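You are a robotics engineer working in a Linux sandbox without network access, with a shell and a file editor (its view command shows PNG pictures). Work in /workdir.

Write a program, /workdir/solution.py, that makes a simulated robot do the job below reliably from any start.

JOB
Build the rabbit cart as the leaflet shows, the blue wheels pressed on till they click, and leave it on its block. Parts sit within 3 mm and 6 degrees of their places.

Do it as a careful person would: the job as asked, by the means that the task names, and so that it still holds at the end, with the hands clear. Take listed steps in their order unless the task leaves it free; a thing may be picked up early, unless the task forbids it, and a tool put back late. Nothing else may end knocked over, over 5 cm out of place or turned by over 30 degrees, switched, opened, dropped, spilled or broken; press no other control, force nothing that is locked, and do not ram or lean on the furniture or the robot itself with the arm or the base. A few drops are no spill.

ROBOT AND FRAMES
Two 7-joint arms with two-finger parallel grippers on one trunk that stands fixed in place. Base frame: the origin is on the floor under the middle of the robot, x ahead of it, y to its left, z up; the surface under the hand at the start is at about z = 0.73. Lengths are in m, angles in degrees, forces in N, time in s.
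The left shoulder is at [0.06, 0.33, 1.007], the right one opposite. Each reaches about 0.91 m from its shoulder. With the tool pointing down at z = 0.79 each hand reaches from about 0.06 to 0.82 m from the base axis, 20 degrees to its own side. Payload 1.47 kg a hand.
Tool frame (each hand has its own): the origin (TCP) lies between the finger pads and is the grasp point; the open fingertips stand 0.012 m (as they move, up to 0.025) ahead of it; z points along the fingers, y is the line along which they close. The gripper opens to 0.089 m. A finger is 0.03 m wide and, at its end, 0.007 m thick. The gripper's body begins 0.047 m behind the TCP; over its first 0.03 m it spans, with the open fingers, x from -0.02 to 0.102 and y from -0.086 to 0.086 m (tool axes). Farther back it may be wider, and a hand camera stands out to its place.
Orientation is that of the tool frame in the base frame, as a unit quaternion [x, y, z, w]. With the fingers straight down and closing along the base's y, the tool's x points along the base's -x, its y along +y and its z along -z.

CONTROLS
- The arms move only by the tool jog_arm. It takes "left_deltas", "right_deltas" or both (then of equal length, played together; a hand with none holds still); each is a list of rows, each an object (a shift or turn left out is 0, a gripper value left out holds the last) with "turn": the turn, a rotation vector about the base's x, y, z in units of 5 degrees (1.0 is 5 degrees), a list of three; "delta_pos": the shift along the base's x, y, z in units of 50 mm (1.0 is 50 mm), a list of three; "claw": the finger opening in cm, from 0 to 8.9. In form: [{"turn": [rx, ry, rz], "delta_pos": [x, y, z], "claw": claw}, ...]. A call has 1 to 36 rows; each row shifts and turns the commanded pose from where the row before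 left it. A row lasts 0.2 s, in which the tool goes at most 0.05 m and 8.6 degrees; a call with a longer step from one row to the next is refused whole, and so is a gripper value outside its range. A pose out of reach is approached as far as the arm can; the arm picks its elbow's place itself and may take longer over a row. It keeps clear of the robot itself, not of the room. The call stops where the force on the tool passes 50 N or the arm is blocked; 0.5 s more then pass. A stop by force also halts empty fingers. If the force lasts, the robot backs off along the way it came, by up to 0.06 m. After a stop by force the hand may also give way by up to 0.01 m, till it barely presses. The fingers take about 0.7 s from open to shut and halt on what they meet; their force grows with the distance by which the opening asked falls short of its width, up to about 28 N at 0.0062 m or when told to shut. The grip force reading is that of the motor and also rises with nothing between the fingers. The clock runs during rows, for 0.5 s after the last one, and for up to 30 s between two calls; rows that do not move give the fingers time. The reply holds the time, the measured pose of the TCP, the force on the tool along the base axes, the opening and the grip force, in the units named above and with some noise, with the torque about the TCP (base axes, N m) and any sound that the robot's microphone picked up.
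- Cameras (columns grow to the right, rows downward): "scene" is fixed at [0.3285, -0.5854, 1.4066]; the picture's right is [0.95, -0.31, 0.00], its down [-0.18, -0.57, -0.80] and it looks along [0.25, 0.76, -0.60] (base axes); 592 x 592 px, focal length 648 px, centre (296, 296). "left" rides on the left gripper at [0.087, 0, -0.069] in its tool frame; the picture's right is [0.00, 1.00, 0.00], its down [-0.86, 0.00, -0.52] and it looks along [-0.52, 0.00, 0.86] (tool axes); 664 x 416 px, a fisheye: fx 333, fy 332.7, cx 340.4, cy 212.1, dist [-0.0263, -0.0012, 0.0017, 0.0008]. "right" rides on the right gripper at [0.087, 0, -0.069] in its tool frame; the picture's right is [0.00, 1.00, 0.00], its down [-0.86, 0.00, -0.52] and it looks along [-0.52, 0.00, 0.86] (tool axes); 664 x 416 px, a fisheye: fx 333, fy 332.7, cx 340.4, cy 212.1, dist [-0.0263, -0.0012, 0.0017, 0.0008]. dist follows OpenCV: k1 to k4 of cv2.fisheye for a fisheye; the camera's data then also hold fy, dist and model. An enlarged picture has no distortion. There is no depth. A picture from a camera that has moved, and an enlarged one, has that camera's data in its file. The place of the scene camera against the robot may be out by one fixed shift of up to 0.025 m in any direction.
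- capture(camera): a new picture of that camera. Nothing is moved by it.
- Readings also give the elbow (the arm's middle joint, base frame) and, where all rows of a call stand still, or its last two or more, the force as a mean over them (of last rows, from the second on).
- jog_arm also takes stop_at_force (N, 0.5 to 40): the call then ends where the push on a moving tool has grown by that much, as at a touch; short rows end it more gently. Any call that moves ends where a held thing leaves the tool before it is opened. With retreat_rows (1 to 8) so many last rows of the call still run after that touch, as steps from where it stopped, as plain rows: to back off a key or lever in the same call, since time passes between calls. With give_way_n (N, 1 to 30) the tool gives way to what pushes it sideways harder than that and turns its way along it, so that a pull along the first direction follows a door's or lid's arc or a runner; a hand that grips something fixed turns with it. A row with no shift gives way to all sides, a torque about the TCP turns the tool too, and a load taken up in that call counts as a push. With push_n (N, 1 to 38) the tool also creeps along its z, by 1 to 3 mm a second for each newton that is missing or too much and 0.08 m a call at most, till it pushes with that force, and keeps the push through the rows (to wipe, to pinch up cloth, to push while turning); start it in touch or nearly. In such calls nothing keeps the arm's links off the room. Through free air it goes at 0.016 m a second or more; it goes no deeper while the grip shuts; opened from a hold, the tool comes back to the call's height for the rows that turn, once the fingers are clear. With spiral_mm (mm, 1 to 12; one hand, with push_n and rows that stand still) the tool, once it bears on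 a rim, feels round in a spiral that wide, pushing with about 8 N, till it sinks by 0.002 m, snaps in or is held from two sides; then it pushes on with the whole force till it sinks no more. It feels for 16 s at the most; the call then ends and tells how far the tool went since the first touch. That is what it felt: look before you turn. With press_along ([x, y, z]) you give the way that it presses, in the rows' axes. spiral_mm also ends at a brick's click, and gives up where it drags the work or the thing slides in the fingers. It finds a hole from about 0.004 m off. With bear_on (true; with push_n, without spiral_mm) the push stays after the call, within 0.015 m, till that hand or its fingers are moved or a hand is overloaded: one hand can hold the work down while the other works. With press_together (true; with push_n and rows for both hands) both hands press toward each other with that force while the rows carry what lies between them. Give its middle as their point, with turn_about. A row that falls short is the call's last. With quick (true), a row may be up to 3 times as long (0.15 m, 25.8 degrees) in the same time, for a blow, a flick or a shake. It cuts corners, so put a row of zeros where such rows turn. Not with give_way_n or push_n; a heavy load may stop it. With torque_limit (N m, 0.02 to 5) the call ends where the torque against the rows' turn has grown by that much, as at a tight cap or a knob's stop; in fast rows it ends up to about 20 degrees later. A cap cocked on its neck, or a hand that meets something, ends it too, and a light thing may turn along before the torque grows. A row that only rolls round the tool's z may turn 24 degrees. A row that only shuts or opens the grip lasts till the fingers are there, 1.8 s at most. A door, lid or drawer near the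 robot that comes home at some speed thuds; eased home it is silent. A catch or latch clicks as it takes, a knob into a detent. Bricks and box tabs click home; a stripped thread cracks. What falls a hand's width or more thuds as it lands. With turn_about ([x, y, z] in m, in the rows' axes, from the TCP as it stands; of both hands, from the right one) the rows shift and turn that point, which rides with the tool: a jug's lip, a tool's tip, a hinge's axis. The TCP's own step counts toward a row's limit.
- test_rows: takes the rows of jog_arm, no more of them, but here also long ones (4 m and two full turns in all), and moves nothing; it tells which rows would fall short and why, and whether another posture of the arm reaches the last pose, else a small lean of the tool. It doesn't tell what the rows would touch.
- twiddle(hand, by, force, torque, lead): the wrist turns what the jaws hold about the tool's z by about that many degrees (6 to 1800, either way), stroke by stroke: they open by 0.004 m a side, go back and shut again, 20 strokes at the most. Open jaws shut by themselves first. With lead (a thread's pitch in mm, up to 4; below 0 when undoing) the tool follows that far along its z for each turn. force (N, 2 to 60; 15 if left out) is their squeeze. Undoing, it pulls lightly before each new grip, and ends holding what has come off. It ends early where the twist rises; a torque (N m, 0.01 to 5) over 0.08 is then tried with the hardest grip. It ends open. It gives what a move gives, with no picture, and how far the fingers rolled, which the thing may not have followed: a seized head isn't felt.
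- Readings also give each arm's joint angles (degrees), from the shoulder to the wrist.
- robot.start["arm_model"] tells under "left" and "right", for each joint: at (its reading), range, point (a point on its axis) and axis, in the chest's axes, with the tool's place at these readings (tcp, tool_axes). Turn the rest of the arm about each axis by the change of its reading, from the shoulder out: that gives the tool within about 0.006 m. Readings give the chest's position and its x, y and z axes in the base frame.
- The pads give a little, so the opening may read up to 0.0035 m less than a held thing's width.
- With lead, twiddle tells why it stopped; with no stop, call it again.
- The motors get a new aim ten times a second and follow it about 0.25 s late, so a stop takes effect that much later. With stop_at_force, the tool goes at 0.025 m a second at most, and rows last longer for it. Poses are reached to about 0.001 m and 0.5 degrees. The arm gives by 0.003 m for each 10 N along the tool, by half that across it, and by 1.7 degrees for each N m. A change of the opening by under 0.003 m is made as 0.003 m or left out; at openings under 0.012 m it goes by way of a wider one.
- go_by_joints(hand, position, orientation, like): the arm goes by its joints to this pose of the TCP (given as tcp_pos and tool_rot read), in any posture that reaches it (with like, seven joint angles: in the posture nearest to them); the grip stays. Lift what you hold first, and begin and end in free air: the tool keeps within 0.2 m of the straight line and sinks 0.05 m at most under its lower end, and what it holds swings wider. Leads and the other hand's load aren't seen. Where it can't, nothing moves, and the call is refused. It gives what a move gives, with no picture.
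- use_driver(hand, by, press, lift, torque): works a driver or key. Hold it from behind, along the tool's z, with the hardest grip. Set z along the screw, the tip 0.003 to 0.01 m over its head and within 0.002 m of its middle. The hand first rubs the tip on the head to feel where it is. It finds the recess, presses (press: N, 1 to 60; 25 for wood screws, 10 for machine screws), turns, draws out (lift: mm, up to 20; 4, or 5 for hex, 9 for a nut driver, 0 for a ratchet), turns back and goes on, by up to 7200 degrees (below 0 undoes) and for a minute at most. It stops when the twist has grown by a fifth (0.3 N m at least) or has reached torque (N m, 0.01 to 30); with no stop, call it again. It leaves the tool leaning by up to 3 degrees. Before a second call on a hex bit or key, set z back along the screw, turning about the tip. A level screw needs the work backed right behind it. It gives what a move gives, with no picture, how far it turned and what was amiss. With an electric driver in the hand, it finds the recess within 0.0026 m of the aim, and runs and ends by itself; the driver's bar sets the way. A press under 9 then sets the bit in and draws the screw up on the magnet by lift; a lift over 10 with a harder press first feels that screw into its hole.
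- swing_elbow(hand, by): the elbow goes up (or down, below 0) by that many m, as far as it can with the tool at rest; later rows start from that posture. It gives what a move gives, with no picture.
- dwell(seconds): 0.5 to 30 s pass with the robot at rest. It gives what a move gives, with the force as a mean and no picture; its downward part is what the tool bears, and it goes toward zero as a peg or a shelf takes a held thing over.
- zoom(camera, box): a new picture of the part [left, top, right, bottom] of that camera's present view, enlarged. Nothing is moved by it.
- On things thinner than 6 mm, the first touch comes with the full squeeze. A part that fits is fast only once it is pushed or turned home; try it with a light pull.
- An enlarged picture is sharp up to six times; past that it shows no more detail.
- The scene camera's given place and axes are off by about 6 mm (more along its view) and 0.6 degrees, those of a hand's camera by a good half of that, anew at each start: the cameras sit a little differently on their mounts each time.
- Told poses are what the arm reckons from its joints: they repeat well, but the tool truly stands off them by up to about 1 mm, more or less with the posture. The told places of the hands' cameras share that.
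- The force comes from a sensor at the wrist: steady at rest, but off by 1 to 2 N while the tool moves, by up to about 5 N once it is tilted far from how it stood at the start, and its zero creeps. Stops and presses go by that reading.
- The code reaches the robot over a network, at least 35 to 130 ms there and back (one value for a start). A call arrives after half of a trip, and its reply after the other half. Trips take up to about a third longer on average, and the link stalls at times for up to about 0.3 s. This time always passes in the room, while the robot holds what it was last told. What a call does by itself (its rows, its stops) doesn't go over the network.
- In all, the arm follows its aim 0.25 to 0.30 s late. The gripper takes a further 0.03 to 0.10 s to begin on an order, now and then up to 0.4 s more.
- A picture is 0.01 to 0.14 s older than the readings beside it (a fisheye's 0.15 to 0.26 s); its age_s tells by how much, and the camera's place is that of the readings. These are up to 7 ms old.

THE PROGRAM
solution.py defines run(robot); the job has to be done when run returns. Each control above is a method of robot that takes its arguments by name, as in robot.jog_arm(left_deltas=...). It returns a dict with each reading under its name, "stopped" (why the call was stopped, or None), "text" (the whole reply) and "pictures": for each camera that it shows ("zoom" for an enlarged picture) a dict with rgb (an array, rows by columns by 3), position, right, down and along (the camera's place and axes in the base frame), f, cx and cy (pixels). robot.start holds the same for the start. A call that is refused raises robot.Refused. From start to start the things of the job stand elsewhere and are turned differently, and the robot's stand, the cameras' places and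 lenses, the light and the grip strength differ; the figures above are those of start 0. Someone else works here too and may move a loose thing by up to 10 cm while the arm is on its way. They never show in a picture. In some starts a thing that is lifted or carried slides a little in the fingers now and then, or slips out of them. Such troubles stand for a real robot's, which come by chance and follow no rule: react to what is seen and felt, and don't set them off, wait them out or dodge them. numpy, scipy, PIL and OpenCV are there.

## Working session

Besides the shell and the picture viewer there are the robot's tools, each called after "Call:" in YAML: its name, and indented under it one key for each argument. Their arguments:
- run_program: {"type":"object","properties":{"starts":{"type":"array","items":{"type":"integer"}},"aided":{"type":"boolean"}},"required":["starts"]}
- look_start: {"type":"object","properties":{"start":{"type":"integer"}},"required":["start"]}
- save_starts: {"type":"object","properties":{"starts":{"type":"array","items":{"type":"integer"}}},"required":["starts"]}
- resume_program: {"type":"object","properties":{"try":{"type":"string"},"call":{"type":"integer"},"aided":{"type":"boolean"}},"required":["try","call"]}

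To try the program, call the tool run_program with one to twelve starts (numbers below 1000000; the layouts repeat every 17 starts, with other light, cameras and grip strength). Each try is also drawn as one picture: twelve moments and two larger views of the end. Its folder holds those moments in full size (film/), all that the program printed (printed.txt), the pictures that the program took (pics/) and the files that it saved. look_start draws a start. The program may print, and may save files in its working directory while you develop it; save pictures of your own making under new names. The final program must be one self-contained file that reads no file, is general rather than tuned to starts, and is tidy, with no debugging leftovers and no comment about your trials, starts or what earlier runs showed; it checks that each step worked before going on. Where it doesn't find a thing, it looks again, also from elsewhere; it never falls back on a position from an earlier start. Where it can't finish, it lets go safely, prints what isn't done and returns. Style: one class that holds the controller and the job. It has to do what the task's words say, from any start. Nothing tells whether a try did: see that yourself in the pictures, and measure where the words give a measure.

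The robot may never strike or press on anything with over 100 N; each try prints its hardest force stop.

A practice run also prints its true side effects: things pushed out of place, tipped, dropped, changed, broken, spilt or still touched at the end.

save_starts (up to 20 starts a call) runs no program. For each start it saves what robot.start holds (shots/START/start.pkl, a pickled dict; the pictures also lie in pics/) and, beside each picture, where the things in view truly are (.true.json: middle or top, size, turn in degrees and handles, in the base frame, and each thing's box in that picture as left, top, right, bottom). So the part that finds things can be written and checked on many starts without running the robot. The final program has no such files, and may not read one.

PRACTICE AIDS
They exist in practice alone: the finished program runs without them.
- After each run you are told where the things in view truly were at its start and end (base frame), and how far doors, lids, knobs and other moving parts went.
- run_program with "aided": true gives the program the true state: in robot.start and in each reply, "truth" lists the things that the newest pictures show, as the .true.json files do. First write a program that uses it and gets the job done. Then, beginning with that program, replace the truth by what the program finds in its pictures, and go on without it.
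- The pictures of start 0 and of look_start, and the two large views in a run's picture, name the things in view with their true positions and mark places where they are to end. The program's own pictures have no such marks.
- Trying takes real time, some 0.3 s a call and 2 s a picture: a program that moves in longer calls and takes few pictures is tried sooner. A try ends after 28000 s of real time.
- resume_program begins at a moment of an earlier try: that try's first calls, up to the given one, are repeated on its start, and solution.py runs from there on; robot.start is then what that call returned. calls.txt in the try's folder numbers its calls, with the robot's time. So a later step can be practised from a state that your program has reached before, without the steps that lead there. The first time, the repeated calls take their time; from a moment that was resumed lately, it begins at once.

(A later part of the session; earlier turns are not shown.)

View /workdir/pics/m1.png

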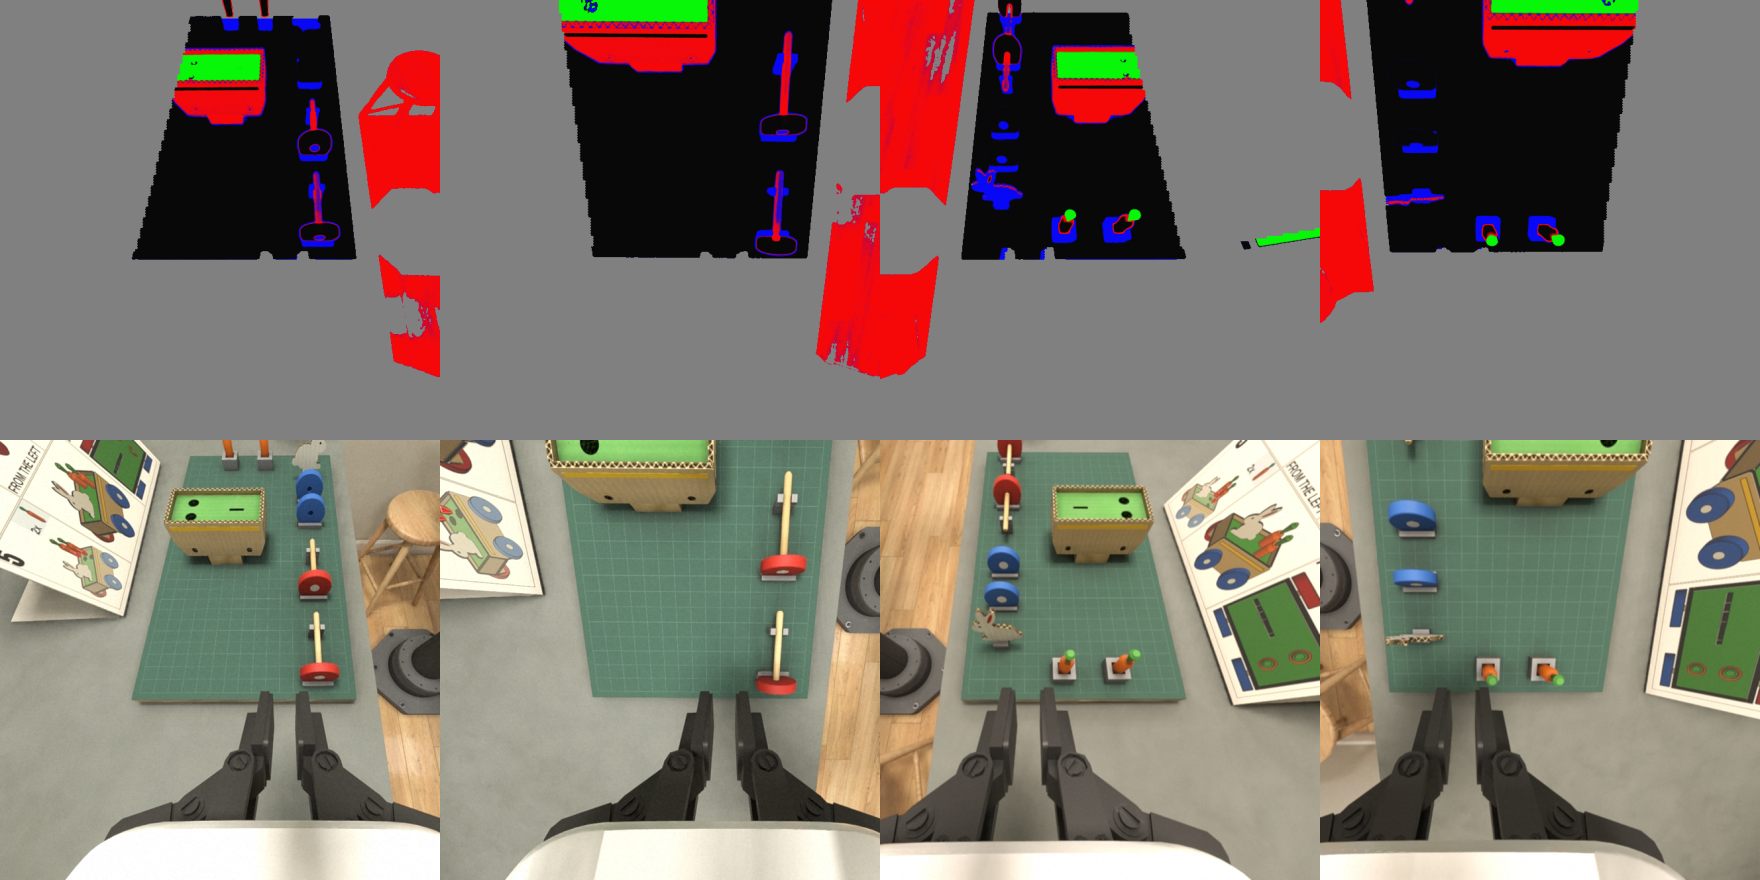

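```bash
cd /workdir && ls && cat mk.sh && wc -l src/*.py && nproc
```

```text
dev
mk.sh
pics
runs
shots
show_truth.py
solution.py
src
start0
#!/bin/bash
# mk.sh          -> final solution.py ; mk.sh dev [extra.py] -> with logging wrapper
cd /workdir
cat src/*.py > solution.py
if [ "$1" = dev ]; then cat dev/wrap.py $2 >> solution.py; fi
python -c "import solution" && rm -f log.txt
  222 src/1_geometry.py
  318 src/2_vision.py
  134 src/3_plans.py
  709 src/4_job.py
 1383 total
2
```

```bash
cd /workdir && cat src/1_geometry.py
```

```text
"""Builds the rabbit cart: two axles, two blue wheels, the rabbit and two carrots.

All poses are 4 x 4 matrices in the board's frame (origin in the middle of the mat, z up).
Things are modelled as coloured convex pieces. A hand's camera is located by the mat's grid, and
a thing by fitting its outline to the colour edges in the pictures.
"""
from collections import Counter
from contextlib import suppress
from functools import lru_cache
from types import SimpleNamespace as Record

import cv2
import numpy as np
from scipy.linalg import block_diag
from scipy.ndimage import gaussian_filter, map_coordinates
from scipy.spatial import ConvexHull
from scipy.spatial.transform import Rotation

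MM = 0.001
X, Y, Z = np.eye(3)
HANDS = ("left", "right")


# ---------------------------------------------------------------- poses

def turn(axis, degrees):
    return Rotation.from_rotvec(np.radians(degrees) * np.asarray(axis, float)).as_matrix()


def frame(rotation=np.eye(3), origin=(0, 0, 0)):
    pose = np.eye(4)
    pose[:3, :3], pose[:3, 3] = rotation, origin
    return pose


def shifted(pose, by):
    return frame(pose[:3, :3], pose[:3, 3] + by)


def turned(pose, rotation, about):
    return frame(rotation @ pose[:3, :3], about + rotation @ (pose[:3, 3] - about))


def inverse(pose):
    return frame(pose[:3, :3].T, -pose[:3, :3].T @ pose[:3, 3])


def mapped(pose, points):
    return np.asarray(points) @ pose[:3, :3].T + pose[:3, 3]


def unit(vectors):
    return vectors / (np.linalg.norm(vectors, axis=-1, keepdims=True) + 1e-12)


def turn_between(start, end):
    """The rotation vector, in degrees, that takes one pose's axes to the other's."""
    return np.degrees(Rotation.from_matrix(end[:3, :3] @ start[:3, :3].T).as_rotvec())


def angle_between(a, b):
    return np.degrees(np.arctan2(np.linalg.norm(np.cross(a, b)), np.dot(a, b)))


def swing(a, b):
    """The smallest rotation that takes direction a to direction b."""
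    return turn(unit(np.cross(a, b)), angle_between(a, b))


def tool_axes(heading, lean):
    """Fingers down with the camera toward `heading`, then leaning so that the camera comes on top."""
    return turn(Z, heading) @ turn(X, 180) @ turn(Y, lean)


# ---------------------------------------------------------------- shapes (sizes in mm)

def piece(colour, corners):
    corners = np.array(corners, float) * MM
    hull = ConvexHull(corners)
    centre = (corners.min(0) + corners.max(0)) / 2
    return Record(colour=colour, corners=corners[hull.vertices], centre=centre,
                  radius=np.linalg.norm(corners - centre, axis=1).max(),
                  planes=np.unique(hull.equations.round(7), axis=0),
                  triangles=corners[hull.simplices], normals=hull.equations[:, :3])


def box(colour, xs, ys, zs):
    return piece(colour, [(x, y, z) for x in xs for y in ys for z in zs])


def oval(u, v, long, short=None, lean=0):
    t = np.linspace(0, 2 * np.pi, 32, endpoint=False)
    rim = np.c_[long * np.cos(t), (short or long) * np.sin(t)]
    return rim @ turn(Z, lean)[:2, :2].T + (u, v)


def lathe(colour, profile, x=0, y=0):
    """A round piece along z, from (z, radius) pairs."""
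    return piece(colour, [(u, v, z) for z, radius in profile for u, v in oval(x, y, radius)])


def plate(colour, outline, ys):
    """An (x, z) outline drawn out along y."""
    return piece(colour, [(x, y, z) for x, z in outline for y in ys])


def depth_inside(part, points):
    """How far each point lies inside a piece; below 0 outside it."""
    return -(points @ part.planes[:, :3].T + part.planes[:, 3]).max(-1)


def shape(pieces, spacing=2.5):
    """A thing's pieces, with points spread evenly over its outer skin."""
    random = np.random.default_rng(0)
    points, normals, colours = [], [], []
    for part in pieces:
        a, b, c = part.triangles.transpose(1, 0, 2)
        ends = np.cumsum(np.linalg.norm(np.cross(b - a, c - a), axis=1) / 2 / (spacing * MM) ** 2)
        index = np.searchsorted(ends, np.arange(0.5, ends[-1]))
        skin = np.einsum("nk,nkd->nd", random.dirichlet([1, 1, 1], len(index)), part.triangles[index])
        bare = np.ones(len(index), bool)
        for other in pieces:
            bare &= depth_inside(other, skin + 0.06 * MM * part.normals[index]) < 0
        points.append(skin[bare])
        normals.append(part.normals[index][bare])
        colours += [part.colour] * bare.sum()
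    hull = piece("grey", np.vstack([part.corners for part in pieces]) / MM)
    return Record(pieces=pieces, skin=np.vstack(points), normals=np.vstack(normals),
                  colours=np.array(colours), hull=hull, corners=hull.corners, centre=hull.centre)


def wheel_pieces(colour):
    """A wheel about z, its cap toward -z."""
    return [lathe(colour, [(-6, 25.3), (-5.3, 26), (5.3, 26), (6, 25.3)]),
            lathe("grey", [(-6.1, 7), (-5, 7)])]


def rabbit_pieces():
    """The rabbit in the x-z plane, its nose toward -x and the foot of its tab at the origin."""
    outlines = [[(-8.4, 0), (8.4, 0), (11.1, 3.3), (11.1, 22), (-11.1, 22), (-11.1, 3.3)],
                np.vstack([oval(-21.1, 24.2, 4.3), oval(12, 24.2, 4.3)]),
                np.maximum(oval(4.3, 38.4, 22.3, 19.5), (-50, 20)), oval(26.8, 31.2, 6.2),
                oval(-16.6, 56.2, 14.7, 11.3, 10), oval(-14, 77, 15.9, 5, 93.5), oval(-4.4, 75.5, 17.3, 5.7, 68)]
    layers = [("grey", (-2.5, -2.4)), ("card", (-2.4, 2.4)), ("grey", (2.4, 2.5))]
    return ([plate(colour, outline, ys) for outline in outlines for colour, ys in layers]
            + [plate("red", oval(-4.1, 77.4, 10.4, 2.2, 68), (side * 2.4, side * 2.6)) for side in (-1, 1)])


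def body_pieces():
    """The body above the middle of its block, its slot toward -x; z counts from the mat."""
    wall = [(side * x, z) for side in (-1, 1) for x, z in [(62.2, 19.8), (72, 45.3), (72, 77)]]
    pieces = [plate("card", [(x, min(max(z, 34), 69.9)) for x, z in wall], (-33, 33)),
              box("green", (-67, 67), (-32.4, 32.4), (69, 70.05)),
              box("dark", (-41.1, -18.9), (-2.6, 2.6), (69, 70.1))]
    for side in (-1, 1):
        pieces += [plate("card", wall, (side * 32.4, side * 37.35)),
                   box("card", (side * 67, side * 72), (-33, 33), (60, 77)),
                   box("yellow", (-66, 66), (side * 37, side * 37.55), (65.1, 70.7)),
                   lathe("dark", [(69, 8.25), (70.1, 8.25)], 38, side * 15)]
        pieces += [plate("dark", oval(x, 31, 4.2), (side * 37, side * 37.4)) for x in (-45, 45)]
    return pieces


def finger_reach(width):
    """How far the fingertips stand ahead of the TCP at an opening, both in mm."""
    return np.sqrt(55 ** 2 - (width / 2 - 9) ** 2) - 30.3


def finger_pieces(width, colour="grey"):
    """Pads, plates and their backings at an opening, in the tool's frame."""
    def rounded(half_width, front, radius, length):
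        corner = [(half_width - radius, 0), (half_width - 0.3 * radius, 0.3 * radius),
                  (half_width, radius), (half_width, length)]
        return [(side * x, front - back) for side in (-1, 1) for x, back in corner]

    tip = finger_reach(width)
    layers = [(rounded(14.2, tip - 1, 3, 37), 0, 1.8), (rounded(16.6, tip, 4, 41), 1.8, 6.9),
              (rounded(9, tip - 12.1, 0, 33), 6, 13.7)]
    return [plate(colour, outline, (side * (width / 2 + inner), side * (width / 2 + outer)))
            for side in (-1, 1) for outline, inner, outer in layers]


@lru_cache(maxsize=None)
def hand_pieces(width):
    """The gripper with its camera and wrist, in the tool's frame."""
    tip, half = finger_reach(width), width / 2
    links = [(half + 2, tip - 38), (half + 16, tip - 38), (half + 50, tip - 62), (half + 46, tip - 82), (10, -70)]
    return (finger_pieces(width)
            + [piece("grey", [(x, side * y, z) for x in (-14, 14) for y, z in links]) for side in (-1, 1)]
            + [plate("grey", [(-19, -46), (27, -46), (-38, -150), (38, -150)], (-53, 53)),
               box("grey", (-57, -25), (-22, 22), (-118, -81)),
               plate("grey", [(70, -76), (97, -59), (113, -86), (86, -102)], (-15, 15)),
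               plate("grey", [(30, -130), (30, -116), (88, -98), (80, -86)], (-7, 7)),
               lathe("grey", [(-150, 53), (-180, 53), (-240, 115), (-290, 115)])])


WHEEL_HOLDER = shape([box("grey", (-21, 21), (-12, 12), (0, 8))])
SHAPES = {
    "board": shape([box("mat", (-160, 160), (-280, 280), (-0.5, 0)),
                    box("card", (-160, 160), (-280, 280), (-20, -0.5))], 50),
    "leaflet": shape([plate("print", [(160, -20), (165, -20), (360, 260), (365, 260)], (-260, 260))], 12),
    "body": shape(body_pieces(), 3.5),
    "axle": shape(wheel_pieces("red") + [lathe("bright", [(5, 3.95), (91.6, 3.95), (94.2, 2.3)])]),
    "wheel": shape(wheel_pieces("blue") + [lathe("dark", [(5, 4.1), (6.05, 4.1)])]),
    "rabbit": shape(rabbit_pieces()),
    "carrot": shape([lathe("orange", [(0, 1), (8, 7.5), (46.4, 9.15), (52.2, 6.9)]),
                     lathe("green", [(52.2, 2.5), (70.2, 6.5), (74.1, 4)])]),
    "body holder": shape([box("card", (-28, 28), (-31.5, 31.5), (0, 34))], 4),
    "axle holder": shape(WHEEL_HOLDER.pieces + [box("grey", (-10, 10), (-70, -63), (0, 29))]),
    "wheel holder": WHEEL_HOLDER,
    "rabbit holder": shape([box("grey", (-11, 11), (-9, 9), (0, 14))]),
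    "carrot holder": shape([box("grey", (-14.5, 14.5), (-14.5, 14.5), (0, 20))]),
}
MARKS = {"body": "green", "axle": "red", "wheel": "blue", "carrot": "orange", "rabbit": "grey"}


def thing(kind, pose):
    return Record(kind=kind, pieces=SHAPES[kind].pieces, pose=pose)


def middle(item):
    return mapped(item.pose, SHAPES[item.kind].centre)
```

```bash
cd /workdir && cat src/2_vision.py
```

```text
# ---------------------------------------------------------------- pictures

TINTS = {"mat": (-0.33, -0.13), "green": (-0.45, -0.62), "red": (1.1, 0.0), "orange": (0.62, -0.9),
         "blue": (-0.55, 0.52), "card": (0.18, -0.42), "yellow": (0.2, -1.35), "grey": (0.0, -0.05)}
COLOURS = [*TINTS, "dark", "bright"]


def make_view(picture, camera, cast):
    """A picture with a likeness map for each colour; the mat's own tint tells the colour cast."""
    rgb = cv2.GaussianBlur(picture["rgb"].astype(np.float32), (0, 0), 0.8)
    light = np.log(rgb + 8)
    tint = np.dstack([light[..., 0] - light[..., 1], light[..., 2] - light[..., 1]])
    sparse = tint[::4, ::4].reshape(-1, 2) - TINTS["mat"]
    for radius in (0.16, 0.12, 0.08):
        near = np.linalg.norm(sparse - cast, axis=1) < radius
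        if near.mean() > 0.02:
            cast = np.median(sparse[near], axis=0)
    tint = (tint - np.float32(cast)) * np.clip((rgb.max(2, keepdims=True) - 12) / 24, 0, 1)
    nearness = {name: (0.004 + ((tint - np.float32(value)) ** 2).sum(2)) ** -3 for name, value in TINTS.items()}
    total = sum(nearness.values())
    likeness = {name: value / total for name, value in nearness.items()}
    likeness["dark"], likeness["bright"] = 4 - light.max(2), light.max(2) - 4.5
    return Record(rgb=rgb, likeness=likeness, cast=cast, camera=camera, f=picture["f"], hands=[],
                  middle=np.array([picture["cx"], picture["cy"]]) - 0.5, size=np.array(rgb.shape[1::-1]))


def camera_of(picture):
    u, _, v = np.linalg.svd(np.column_stack([picture["right"], picture["down"], picture["along"]]))
    return frame(u @ v, picture["position"])


def project(view, points):
    """Pixels and depths of points."""
    local = mapped(inverse(view.camera), points)
    depth = np.maximum(local[..., 2], 1e-4)
    return view.middle + view.f * local[..., :2] / depth[..., None], depth


def rays(view, pixels):
    flat = (np.asarray(pixels) - view.middle) / view.f
    return unit(np.concatenate([flat, np.ones_like(flat[..., :1])], -1)) @ view.camera[:3, :3].T


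def in_picture(view, pixels, margin=0):
    return ((pixels >= margin) & (pixels <= view.size - 1 - margin)).all(-1)


def sample(image, pixels):
    return map_coordinates(image, [pixels[..., 1], pixels[..., 0]], order=1, mode="nearest")


def first_hits(view, pixels, things):
    """Distance, colour and index of the thing that each pixel shows first."""
    directions = rays(view, pixels)
    distance = np.full(len(pixels), np.inf)
    colour, owner = np.full(len(pixels), "grey", "U6"), np.full(len(pixels), -1)
    for number, item in enumerate(things):
        eye = mapped(inverse(item.pose), view.camera[:3, 3])
        local = directions @ item.pose[:3, :3]
        for part in item.pieces:
            to_centre = part.centre - eye
            near = np.flatnonzero(to_centre @ to_centre - (local @ to_centre) ** 2 < part.radius ** 2)
            slope = local[near] @ part.planes[:, :3].T + 1e-12
            crossing = -(part.planes[:, :3] @ eye + part.planes[:, 3]) / slope
            enter = np.where(slope < 0, crossing, -np.inf).max(1)
            leave = np.where(slope > 0, crossing, np.inf).min(1)
            hit = (enter > 0.02) & (enter < leave) & (enter < distance[near])
            distance[near[hit]], colour[near[hit]], owner[near[hit]] = enter[hit], part.colour, number
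    return distance, colour, owner


def outline(view, item, others):
    """Points of a thing's outline that show as colour edges, with the colours on both sides."""
    points, outward, inner = [np.zeros((0, 3))], [np.zeros((0, 2))], []
    for part in item.pieces:
        corners = mapped(item.pose, part.corners)
        pixels, depth = project(view, corners)
        if depth.min() < 0.01:
            continue
        order = cv2.convexHull(np.float32(pixels), returnPoints=False)[:, 0]
        after = np.roll(order, -1)
        sides = pixels[after] - pixels[order]
        lengths = np.linalg.norm(sides, axis=1)
        ends = np.cumsum(lengths)
        along = np.arange(2, ends[-1], max(4, view.f * MM / depth.mean()))
        k = np.searchsorted(ends, along)
        share = (1 - (ends[k] - along) / lengths[k])[:, None]
        points.append(corners[order[k]] * (1 - share) + corners[after[k]] * share)
        outward.append(unit(sides[k, ::-1] * (1, -1)))
        inner += [part.colour] * len(k)
    points, outward, inner = np.vstack(points), np.vstack(outward), np.array(inner, "U6")
    pixels, _ = project(view, points)
    keep = in_picture(view, pixels, 6)
    points, outward, inner, pixels = points[keep], outward[keep], inner[keep], pixels[keep]
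    things = [item] + others + view.hands
    _, shown, owner = first_hits(view, pixels - 2.5 * outward, things)
    beyond, outer, _ = first_hits(view, pixels + 2.5 * outward, things)
    _, _, rim_owner = first_hits(view, pixels - 0.2 * outward, things)
    distance = np.linalg.norm(points - view.camera[:3, 3], axis=1)
    keep = (shown == inner) & (owner == 0) & (rim_owner == 0) & (outer != inner) & (beyond > distance - 4 * MM)
    return points[keep], outward[keep], inner[keep], outer[keep]


def peak(values, index):
    """Where between its neighbours each row's greatest value lies."""
    row = np.arange(len(values))
    before, top, after = (values[row, np.clip(index + k, 0, values.shape[1] - 1)] for k in (-1, 0, 1))
    return index + np.clip(0.5 * (after - before) / np.maximum(2 * top - before - after, 1e-9), -0.5, 0.5)


def sightings(view, points, pixels, across):
    """For points seen on lines through `pixels`: the planes through the camera that they lie in."""
    normals = unit(np.cross(rays(view, pixels), rays(view, pixels + across[:, ::-1] * (1, -1))))
    pixel = project(view, points)[1] / view.f
    return np.c_[points, normals, normals @ view.camera[:3, 3], 0.4 * pixel + 0.03 * MM]


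def edge_sightings(view, item, others, reach):
    """Looks up to `reach` across a thing's outline for its edges; also counts the places tried."""
    points, outward, inner, outer = outline(view, item, others)
    if not len(points):
        return np.zeros((0, 8)), 0
    pixels, depth = project(view, points)
    span = np.clip(reach * view.f / depth, 2.5, 70)[:, None]
    steps = np.arange(-int(span.max()) - 4, int(span.max()) + 5)
    line = pixels[:, None] + steps[:, None] * outward[:, None]
    contrast = np.zeros(line.shape[:2])
    for name, likeness in view.likeness.items():
        for side, sign in ((inner == name, 0.5), (outer == name, -0.5)):
            contrast[side] += sign * sample(likeness, line[side])
    score = sum(np.roll(contrast, k, 1) - np.roll(contrast, -k, 1) for k in (1, 2, 3)) / 3
    score *= (abs(steps) <= span) * (1 - 0.3 * abs(steps) / span)
    best = score.argmax(1)
    fine = np.arange(-3, 3.1, 0.5)
    line = pixels[:, None] + (steps[best, None] + fine)[..., None] * outward[:, None]
    colours = np.stack([sample(view.rgb[..., k], line) for k in range(3)], -1)
    change = np.einsum("nsk,nk->ns", colours[:, 2:] - colours[:, :-2], unit(colours[:, -1] - colours[:, 0]))
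    offset = steps[best] - 2.5 + 0.5 * peak(change, change[:, 1:-1].argmax(1) + 1)
    found = score.max(1) > 0.28
    return sightings(view, points, pixels + offset[:, None] * outward, outward)[found], len(points)


def board_sightings(view, reach):
    return edge_sightings(view, thing("board", np.eye(4)), [], reach)


def grid_sightings(view, reach):
    """Looks up to `reach` across the mat's grid lines for their bright ridges."""
    xs, ys = np.arange(-150, 151, 20), np.arange(-270, 271, 20)
    along_y = [(x, y + k, 0) for x in xs for y in ys[:-1] for k in (5, 10, 15)]
    along_x = [(x + k, y, 0) for x in xs[:-1] for y in ys for k in (5, 10, 15)]
    points = np.array(along_y + along_x) * MM
    directions = np.repeat([Y, X], [len(along_y), len(along_x)], axis=0)
    pixels, depth = project(view, points)
    tangent = unit(project(view, points + 0.1 * MM * directions)[0] - pixels)
    across = tangent[:, ::-1] * (1, -1)
    scale = abs(((project(view, points + MM * np.cross(directions, Z))[0] - pixels) * across).sum(1))
    mat = cv2.erode(cv2.blur(view.likeness["mat"], (7, 7)), np.ones((9, 9), np.uint8))
    keep = in_picture(view, pixels, 8) & (sample(mat, pixels) > 0.6) & (scale > 0.6)
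    if keep.sum() < 30:
        return np.zeros((0, 8)), 0
    points, pixels, tangent, across, scale = (a[keep] for a in (points, pixels, tangent, across, scale))
    grey, blur = np.log(view.rgb.mean(2) + 8), max(0.6, 0.25 * np.median(scale))
    ridges = gaussian_filter(grey, blur) - gaussian_filter(grey, 2 + 2 * blur)
    span = np.maximum(reach / MM * scale, 2)[:, None]
    steps = np.arange(-span.max() - 1, span.max() + 1, 0.5)
    line = pixels[:, None] + steps[:, None] * across[:, None]
    ridge = sum(sample(ridges, line + k * tangent[:, None]) for k in (-3, -1.5, 0, 1.5, 3)) / 5
    best = (ridge * (abs(steps) <= span)).argmax(1)
    offset = steps[0] + 0.5 * peak(ridge, best)
    found = ridge[np.arange(len(best)), best] > 0.008
    return sightings(view, points, pixels + offset[:, None] * across, across)[found], len(points)


def fit_pose(find, pose, centre, reaches, shift, tilt, axes=np.eye(3)):
    """Moves a pose till the points that find(pose, reach) gives lie in their planes.

    The pose is expected within `shift` (m) at `centre` and `tilt` (degrees) of where it starts, along `axes`.
    Gives the pose, the share of the places tried that agree with it, and their number.
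    """
    stiffness = block_diag(*(axes / np.square(spread) @ axes.T for spread in (shift, np.radians(tilt))))
    moved = np.zeros(6)
    for reach in reaches:
        seen, tried = find(pose, reach)
        if len(seen) < 8:
            return pose, 0.0, tried
        points, normals, offsets, noise = seen[:, :3], seen[:, 3:6], seen[:, 6], seen[:, 7]
        error = (points * normals).sum(1) - offsets
        slopes = np.c_[normals, np.cross(points - centre, normals)]
        step = np.zeros(6)
        for tolerance in reach * 0.6 ** np.arange(1, 7):
            weights = 0.1 / noise ** 2 / (1 + ((error + slopes @ step) / np.maximum(tolerance, noise)) ** 2)
            step = -np.linalg.solve((slopes.T * weights) @ slopes + stiffness,
                                    slopes.T @ (weights * error) + stiffness @ moved)
        pose = shifted(turned(pose, Rotation.from_rotvec(step[3:]).as_matrix(), centre), step[:3])
        centre, moved = centre + step[:3], moved + step
    agree = abs(error + slopes @ step) < 2 * noise + 0.15 * MM
    return pose, agree.sum() / tried, tried


def fit_thing(item, views, others, reach, *expected):
    """Fits a thing's outline to the pictures; gives its pose, how well it agrees and on how many points."""
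    def find(pose, within):
        seen = [edge_sightings(view, Record(pieces=item.pieces, pose=pose), others, within) for view in views]
        return np.vstack([rows for rows, _ in seen]), sum(tried for _, tried in seen)

    centre = mapped(item.pose, np.mean([part.centre for part in item.pieces], axis=0))
    reaches = [reach * 0.5 ** k for k in range(5) if reach * 0.5 ** k > MM] + [MM, 0.7 * MM]
    return fit_pose(find, item.pose, centre, reaches, *expected)


def fit_camera(view, find, reaches, shift, tilt):
    """Moves a view's camera till the board is seen where it is; tells whether that worked."""
    camera = view.camera

    def in_old_frame(pose, reach):
        view.camera = inverse(pose) @ camera
        seen, tried = find(view, reach)
        normals = seen[:, 3:6] @ pose[:3, :3].T
        return np.c_[mapped(pose, seen[:, :3]), normals, normals @ camera[:3, 3], seen[:, 7]], tried

    pose, agreement, _ = fit_pose(in_old_frame, np.eye(4), camera[:3, 3], reaches, shift, tilt)
    view.camera = inverse(pose) @ camera if agreement > 0.5 else camera
    return agreement > 0.5


def evidence(view, known):
    """For each colour a map from -1 to 1 of where it shows; 0 where known things explain the picture."""
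    grid = np.stack(np.meshgrid(*(np.arange(1.5, side, 4) for side in view.size)), -1)
    expected = first_hits(view, grid.reshape(-1, 2), known + view.hands)[1].reshape(grid.shape[:2])
    explained = np.zeros(view.rgb.shape[:2], bool)
    for name in set(expected.ravel()) - {"mat"}:
        near = cv2.resize(cv2.dilate(np.uint8(expected == name), None), tuple(map(int, view.size))) > 0
        explained |= near & (view.likeness[name] > 0.25) if name in COLOURS else near
    return np.stack([np.where(explained, 0, 2 * np.clip(view.likeness[name], 0, 1) - 1) for name in COLOURS])


def cover(kind, rotations, centres, views, maps, count):
    """For each of many poses: how much of the thing's skin shows in its own colours."""
    model = SHAPES[kind]
    chosen = np.linspace(0, len(model.skin) - 1, count).astype(int)
    channels = np.array([COLOURS.index(name) for name in model.colours[chosen]])
    points = (model.skin[chosen] - model.centre) @ rotations.transpose(0, 2, 1) + centres[:, None]
    normals = model.normals[chosen] @ rotations.transpose(0, 2, 1)
    total = np.zeros(len(centres))
    for view, found in zip(views, maps):
        pixels = project(view, points)[0]
        facing = np.maximum((normals * unit(view.camera[:3, 3] - points)).sum(-1), 0) * in_picture(view, pixels)
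        column, row = np.clip(pixels + 0.5, 0, view.size - 1).astype(int).transpose(2, 0, 1)
        total += (facing * found[channels, row, column]).mean(1)
    return total


def guesses(kind, views, maps, random):
    """Turns and centres to start a search from, on the rays of unexplained pixels in the thing's colour."""
    channel, points = COLOURS.index(MARKS[kind]), [np.zeros((0, 3))]
    for view, found in zip(views, maps):
        spots = np.argwhere(cv2.erode(np.uint8(found[channel] > 0.3), None))[:, ::-1]
        if len(spots):
            directions, eye = rays(view, random.choice(spots, 8000)), view.camera[:3, 3]
            heights = 0.11 * random.random(len(directions)) ** 2
            points.append(eye + directions * ((heights - eye[2]) / directions[:, 2])[:, None])
    points = np.vstack(points)
    points = points[(abs(points[:, :2]) < (0.22, 0.45)).all(1)]
    votes = random.random(len(points)) / 2
    for view, found in zip(views, maps):
        pixels = project(view, points)[0]
        votes += sample(found[channel], pixels) * in_picture(view, pixels)
    points = np.repeat(points[np.argsort(-votes)[:600]], 6, axis=0)
    rotations = Rotation.from_quat(random.normal(size=(len(points) + 1, 4))).as_matrix()[1:]
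    model = SHAPES[kind]
    marks = random.choice(model.skin[model.colours == MARKS[kind]], len(points)) - model.centre
    return rotations, points - np.einsum("nij,nj->ni", rotations, marks)


def search(kind, views, known, near=None):
    """The pose in which a thing best explains the pictures, anywhere or close to `near`; else None."""
    random, model = np.random.default_rng(0), SHAPES[kind]
    maps = [evidence(view, known) for view in views]

    def scatter(rotations, centres, copies, shift, tilt):
        count = len(centres) * copies
        spread = random.random((count, 1)) * (np.arange(count) % copies > 0)[:, None]
        turns = Rotation.from_rotvec(spread * random.normal(0, np.radians(tilt), (count, 3))).as_matrix()
        rotations = turns @ np.repeat(rotations, copies, axis=0)
        centres = np.repeat(centres, copies, axis=0) + spread * random.normal(0, shift, (count, 3))
        if near is None:
            foot = (rotations[:, 2] @ (model.corners - model.centre).T).min(1)
            centres[:, 2] = np.maximum(centres[:, 2], -foot - 0.02 * (abs(centres[:, :2]) > (0.16, 0.28)).any(1))
        return rotations, centres, cover(kind, rotations, centres, views, maps, 250)

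    if near is None:
        rotations, centres = guesses(kind, views, maps, random)
        if not len(centres):
            return None
        rotations, centres, scores = scatter(rotations, centres, 1, 0, 0)
    else:
        rotations, centres, scores = scatter(near[None, :3, :3], mapped(near, [model.centre]), 2000, 15 * MM, 20)
    for keep, shift, tilt in [(60, 12, 40), (50, 10, 30), (40, 8, 25), (30, 6, 20), (20, 5, 15),
                              (16, 4, 10), (12, 3, 8), (10, 2, 6), (10, 2, 4)]:
        best = np.argsort(-scores)[:keep]
        copies = 900 // keep
        rotations, centres, scores = scatter(rotations[best], centres[best], copies, shift * MM, tilt)
        best = scores.reshape(keep, copies).argmax(1) + copies * np.arange(keep)
        rotations, centres, scores = rotations[best], centres[best], scores[best]
    halves = [np.eye(3)] + [turn(axis, 180) for axis in (X, Y, Z)]
    rotations = np.array([rotation @ half for rotation in rotations for half in halves])
    centres = np.repeat(centres, len(halves), axis=0)
    fits = []
    for k in np.argsort(-cover(kind, rotations, centres, views, maps, len(model.skin)))[:6]:
        start = thing(kind, frame(rotations[k], centres[k] - rotations[k] @ model.centre))
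        pose, agreement, tried = fit_thing(start, views, known, 6 * MM, 8 * MM, 15)
        area = cover(kind, pose[None, :3, :3], mapped(pose, [model.centre]), views, maps, len(model.skin))[0]
        if agreement > 0.5 and tried > 40 and area > 0.03:
            fits.append((agreement * area, pose))
    return max(fits, key=lambda fit: fit[0])[1] if fits else None
```

```bash
cd /workdir && cat src/3_plans.py
```

```text
# ---------------------------------------------------------------- grips, places and paths

ROUND = ("axle", "wheel", "carrot")
WAY_IN = {"body": -Z, "axle": Z, "wheel": Z, "rabbit": -Z, "carrot": -Z}
TIP = {"body": 20 * MM * Z, "axle": 94 * MM * Z, "wheel": 6 * MM * Z, "rabbit": 0 * Z, "carrot": 5 * MM * Z}

# Where a thing can be gripped: point (mm), closing direction, width and opening (mm), dislike.
GRIPS = {"body": [((0, 0, 62), Y, 75, 88, 0)],
         "axle": [((0, 0, 0), Y, 51, 64, 0)],
         "wheel": [((0, 0, 0), Y, 51, 64, 0)],
         "carrot": [((0, 0, 44), Y, 18, 32, 0)],
         "rabbit": [((0, 0, 46), Y, 5, 24, 0), ((-7.5, 0, 83), turn(Y, -9) @ X, 23, 34, 6)]}

# Where on the pads it may lie: across and behind the fingertip (mm), dislike.
PAD_POINTS = [(side * x, back, dislike) for side in (-1, 1)
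              for x, back, dislike in [(2, 10, 0), (6, 7, 0.5), (9.5, 4.5, 1), (1, 4, 1.2), (12, 3, 3), (1, 2.5, 3.5)]]

# The leaflet's places in the body's frame. Gaps are mm before the place: a part begins to enter at `entry`,
# and is looked at again at each of `stages`. `play` is how well its tip must be lined up along x, y and z (mm).
FITTING = {"body": Record(hand="left", style=(-20, 10), entry=14, stages=(24, 18, 9, 0), play=(0.8, 0.6, 2)),
           "axle": Record(hand="left", style=(-90, 40), entry=86.5, stages=(104, 92, 80, 22, 3), play=(0.7, 2, 0.7)),
           "wheel": Record(hand="right", style=(90, 40), entry=10, stages=(28, 15, 3), play=(0.6, 2, 0.6)),
           "rabbit": Record(hand="right", style=(0, 20), entry=20, stages=(36, 24, 15, 0), play=(0.45, 0.2, 2)),
           "carrot": Record(hand="right", style=(60, 30), entry=24, stages=(36, 28, 2), play=(0.8, 0.8, 2))}
PLACES = [Record(name=name, kind=kind, pose=frame(rotation, np.array(origin) * MM), **vars(FITTING[kind]))
          for name, kind, rotation, origin in [
              ("the body on its block", "body", np.eye(3), (0, 0, 0)),
              ("the rear axle", "axle", turn(X, 90), (45, 45, 31)),
              ("the front axle", "axle", turn(X, 90), (-45, 45, 31)),
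              ("the rear blue wheel", "wheel", turn(X, -90), (45, -45, 31)),
              ("the front blue wheel", "wheel", turn(X, -90), (-45, -45, 31)),
              ("the rabbit", "rabbit", np.eye(3), (-30, 0, 50)),
              ("the first carrot", "carrot", np.eye(3), (38, 15, 46)),
              ("the second carrot", "carrot", np.eye(3), (38, -15, 46))]]
WHEEL_TRACK = 90 * MM


@lru_cache(maxsize=None)
def grasps(kind):
    """Tool poses in a thing's frame; each comes with width, opening, dislike and a key for its direction."""
    found = []
    for point, across, width, opening, dislike in GRIPS[kind]:
        for side in (1,) if kind in ROUND else (1, -1):
            ahead = unit(Z - across[2] * across)
            axes = np.column_stack([np.cross(side * across, ahead), side * across, ahead])
            for angle in range(0, 360, 10):
                rotation = axes @ turn(Y, angle)
                for x, back, awkward in PAD_POINTS:
                    origin = (point - rotation @ (x, 0, finger_reach(width) - back)) * MM
                    found.append(Record(pose=frame(rotation, origin), width=width, opening=opening,
                                        dislike=dislike + awkward, key=(width, side, angle)))
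    return found


def rolls(kind, pose):
    """The poses that a thing's symmetry makes alike, one of them with a level y axis."""
    if kind not in ROUND:
        return pose[None]
    axis = pose[:3, 2]
    level = unit(np.cross(axis, Z if abs(axis[2]) < 0.9 else X))
    base = frame(np.column_stack([np.cross(level, axis), level, axis]), pose[:3, 3])
    return np.array([base @ frame(turn(Z, angle)) for angle in range(0, 360, 10)])


def offset_from(part, pose):
    """A part against a pose: the gap along its way in, the miss of its tip across that, and the angle."""
    way, tip = pose[:3, :3] @ WAY_IN[part.kind], TIP[part.kind]
    miss = mapped(pose, tip) - mapped(part.pose, tip)
    angle = (angle_between(part.pose[:3, 2], pose[:3, 2]) if part.kind in ROUND
             else np.linalg.norm(turn_between(part.pose, pose)))
    return Record(gap=miss @ way / MM, miss=np.linalg.norm(miss - (miss @ way) * way) / MM, angle=angle)


def ground(points):
    """The height of the mat, or of the table beside it, under points."""
    return np.where((abs(points[..., :2]) < (0.163, 0.283)).all(-1), 0, -0.02)


def resting(kind, rotation, spot):
    model = SHAPES[kind]
    return frame(rotation, np.r_[spot[:2] - (rotation @ model.centre)[:2], -(model.corners @ rotation[2]).min()])


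def holder_of(part):
    """The stand under a part that is found upright."""
    along = part.pose[:3, 2] if part.kind in ("axle", "wheel") else -part.pose[:3, 1]
    rotation = np.eye(3) if part.kind == "carrot" else turn(Z, np.degrees(np.arctan2(along[0], -along[1])))
    upright = abs(part.pose[2, 2]) < 0.15 if part.kind in ("axle", "wheel") else part.pose[2, 2] > 0.95
    return [thing(part.kind + " holder", frame(rotation, part.pose[:3, 3] * (1, 1, 0)))] if upright else []


def skin_of(things):
    return np.vstack([mapped(item.pose, SHAPES[item.kind].skin[::2]) for item in things])


def touches(pieces, pose, points, margin):
    local = mapped(inverse(pose), points)
    for part in pieces:
        near = local[(abs(local - part.centre) < part.corners.max(0) - part.centre + margin).all(1)]
        if len(near) and depth_inside(part, near).max() > -margin:
            return True
    return False


def hand_fits(pose, width, points, margin):
    """Whether the hand keeps clear of points and ground: the fingers by `margin`, the rest by 3 mm more."""
    pieces = hand_pieces(round(width))
    for group, room in ((pieces[:6], margin), (pieces[6:], margin + 3 * MM)):
        corners = mapped(pose, np.vstack([part.corners for part in group]))
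        if (corners[:, 2] - ground(corners)).min() < room or touches(group, pose, points, room):
            return False
    return True


def heading_of(pose, bearing):
    """A tool's lean from straight down as a rotation vector, and its heading within half a turn of `bearing`."""
    lean = Rotation.from_matrix(swing(-Z, pose[:3, 2]))
    x = lean.inv().apply(pose[:3, 0])
    return lean.as_rotvec(), (np.degrees(np.arctan2(x[1], x[0])) - bearing + 180) % 360 - 180 + bearing


def between(start, end, bearing, step, degrees):
    """Evenly spaced tool poses after `start` up to `end`; the wrist turns the way that avoids its stop."""
    (lean, heading), (last_lean, last_heading) = heading_of(start, bearing), heading_of(end, bearing)
    if np.linalg.norm(turn_between(start, end)) < 10:
        last_heading = heading + (last_heading - heading + 180) % 360 - 180
    sweep = abs(last_heading - heading) + np.degrees(np.linalg.norm(last_lean - lean))
    way = end[:3, 3] - start[:3, 3]
    count = int(max(np.linalg.norm(way) / step, sweep / degrees)) + 1
    return [frame(Rotation.from_rotvec(lean + share * (last_lean - lean)).as_matrix()
                  @ tool_axes(heading + share * (last_heading - heading), 0), start[:3, 3] + share * way)
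            for share in np.arange(1, count + 1) / count]
```

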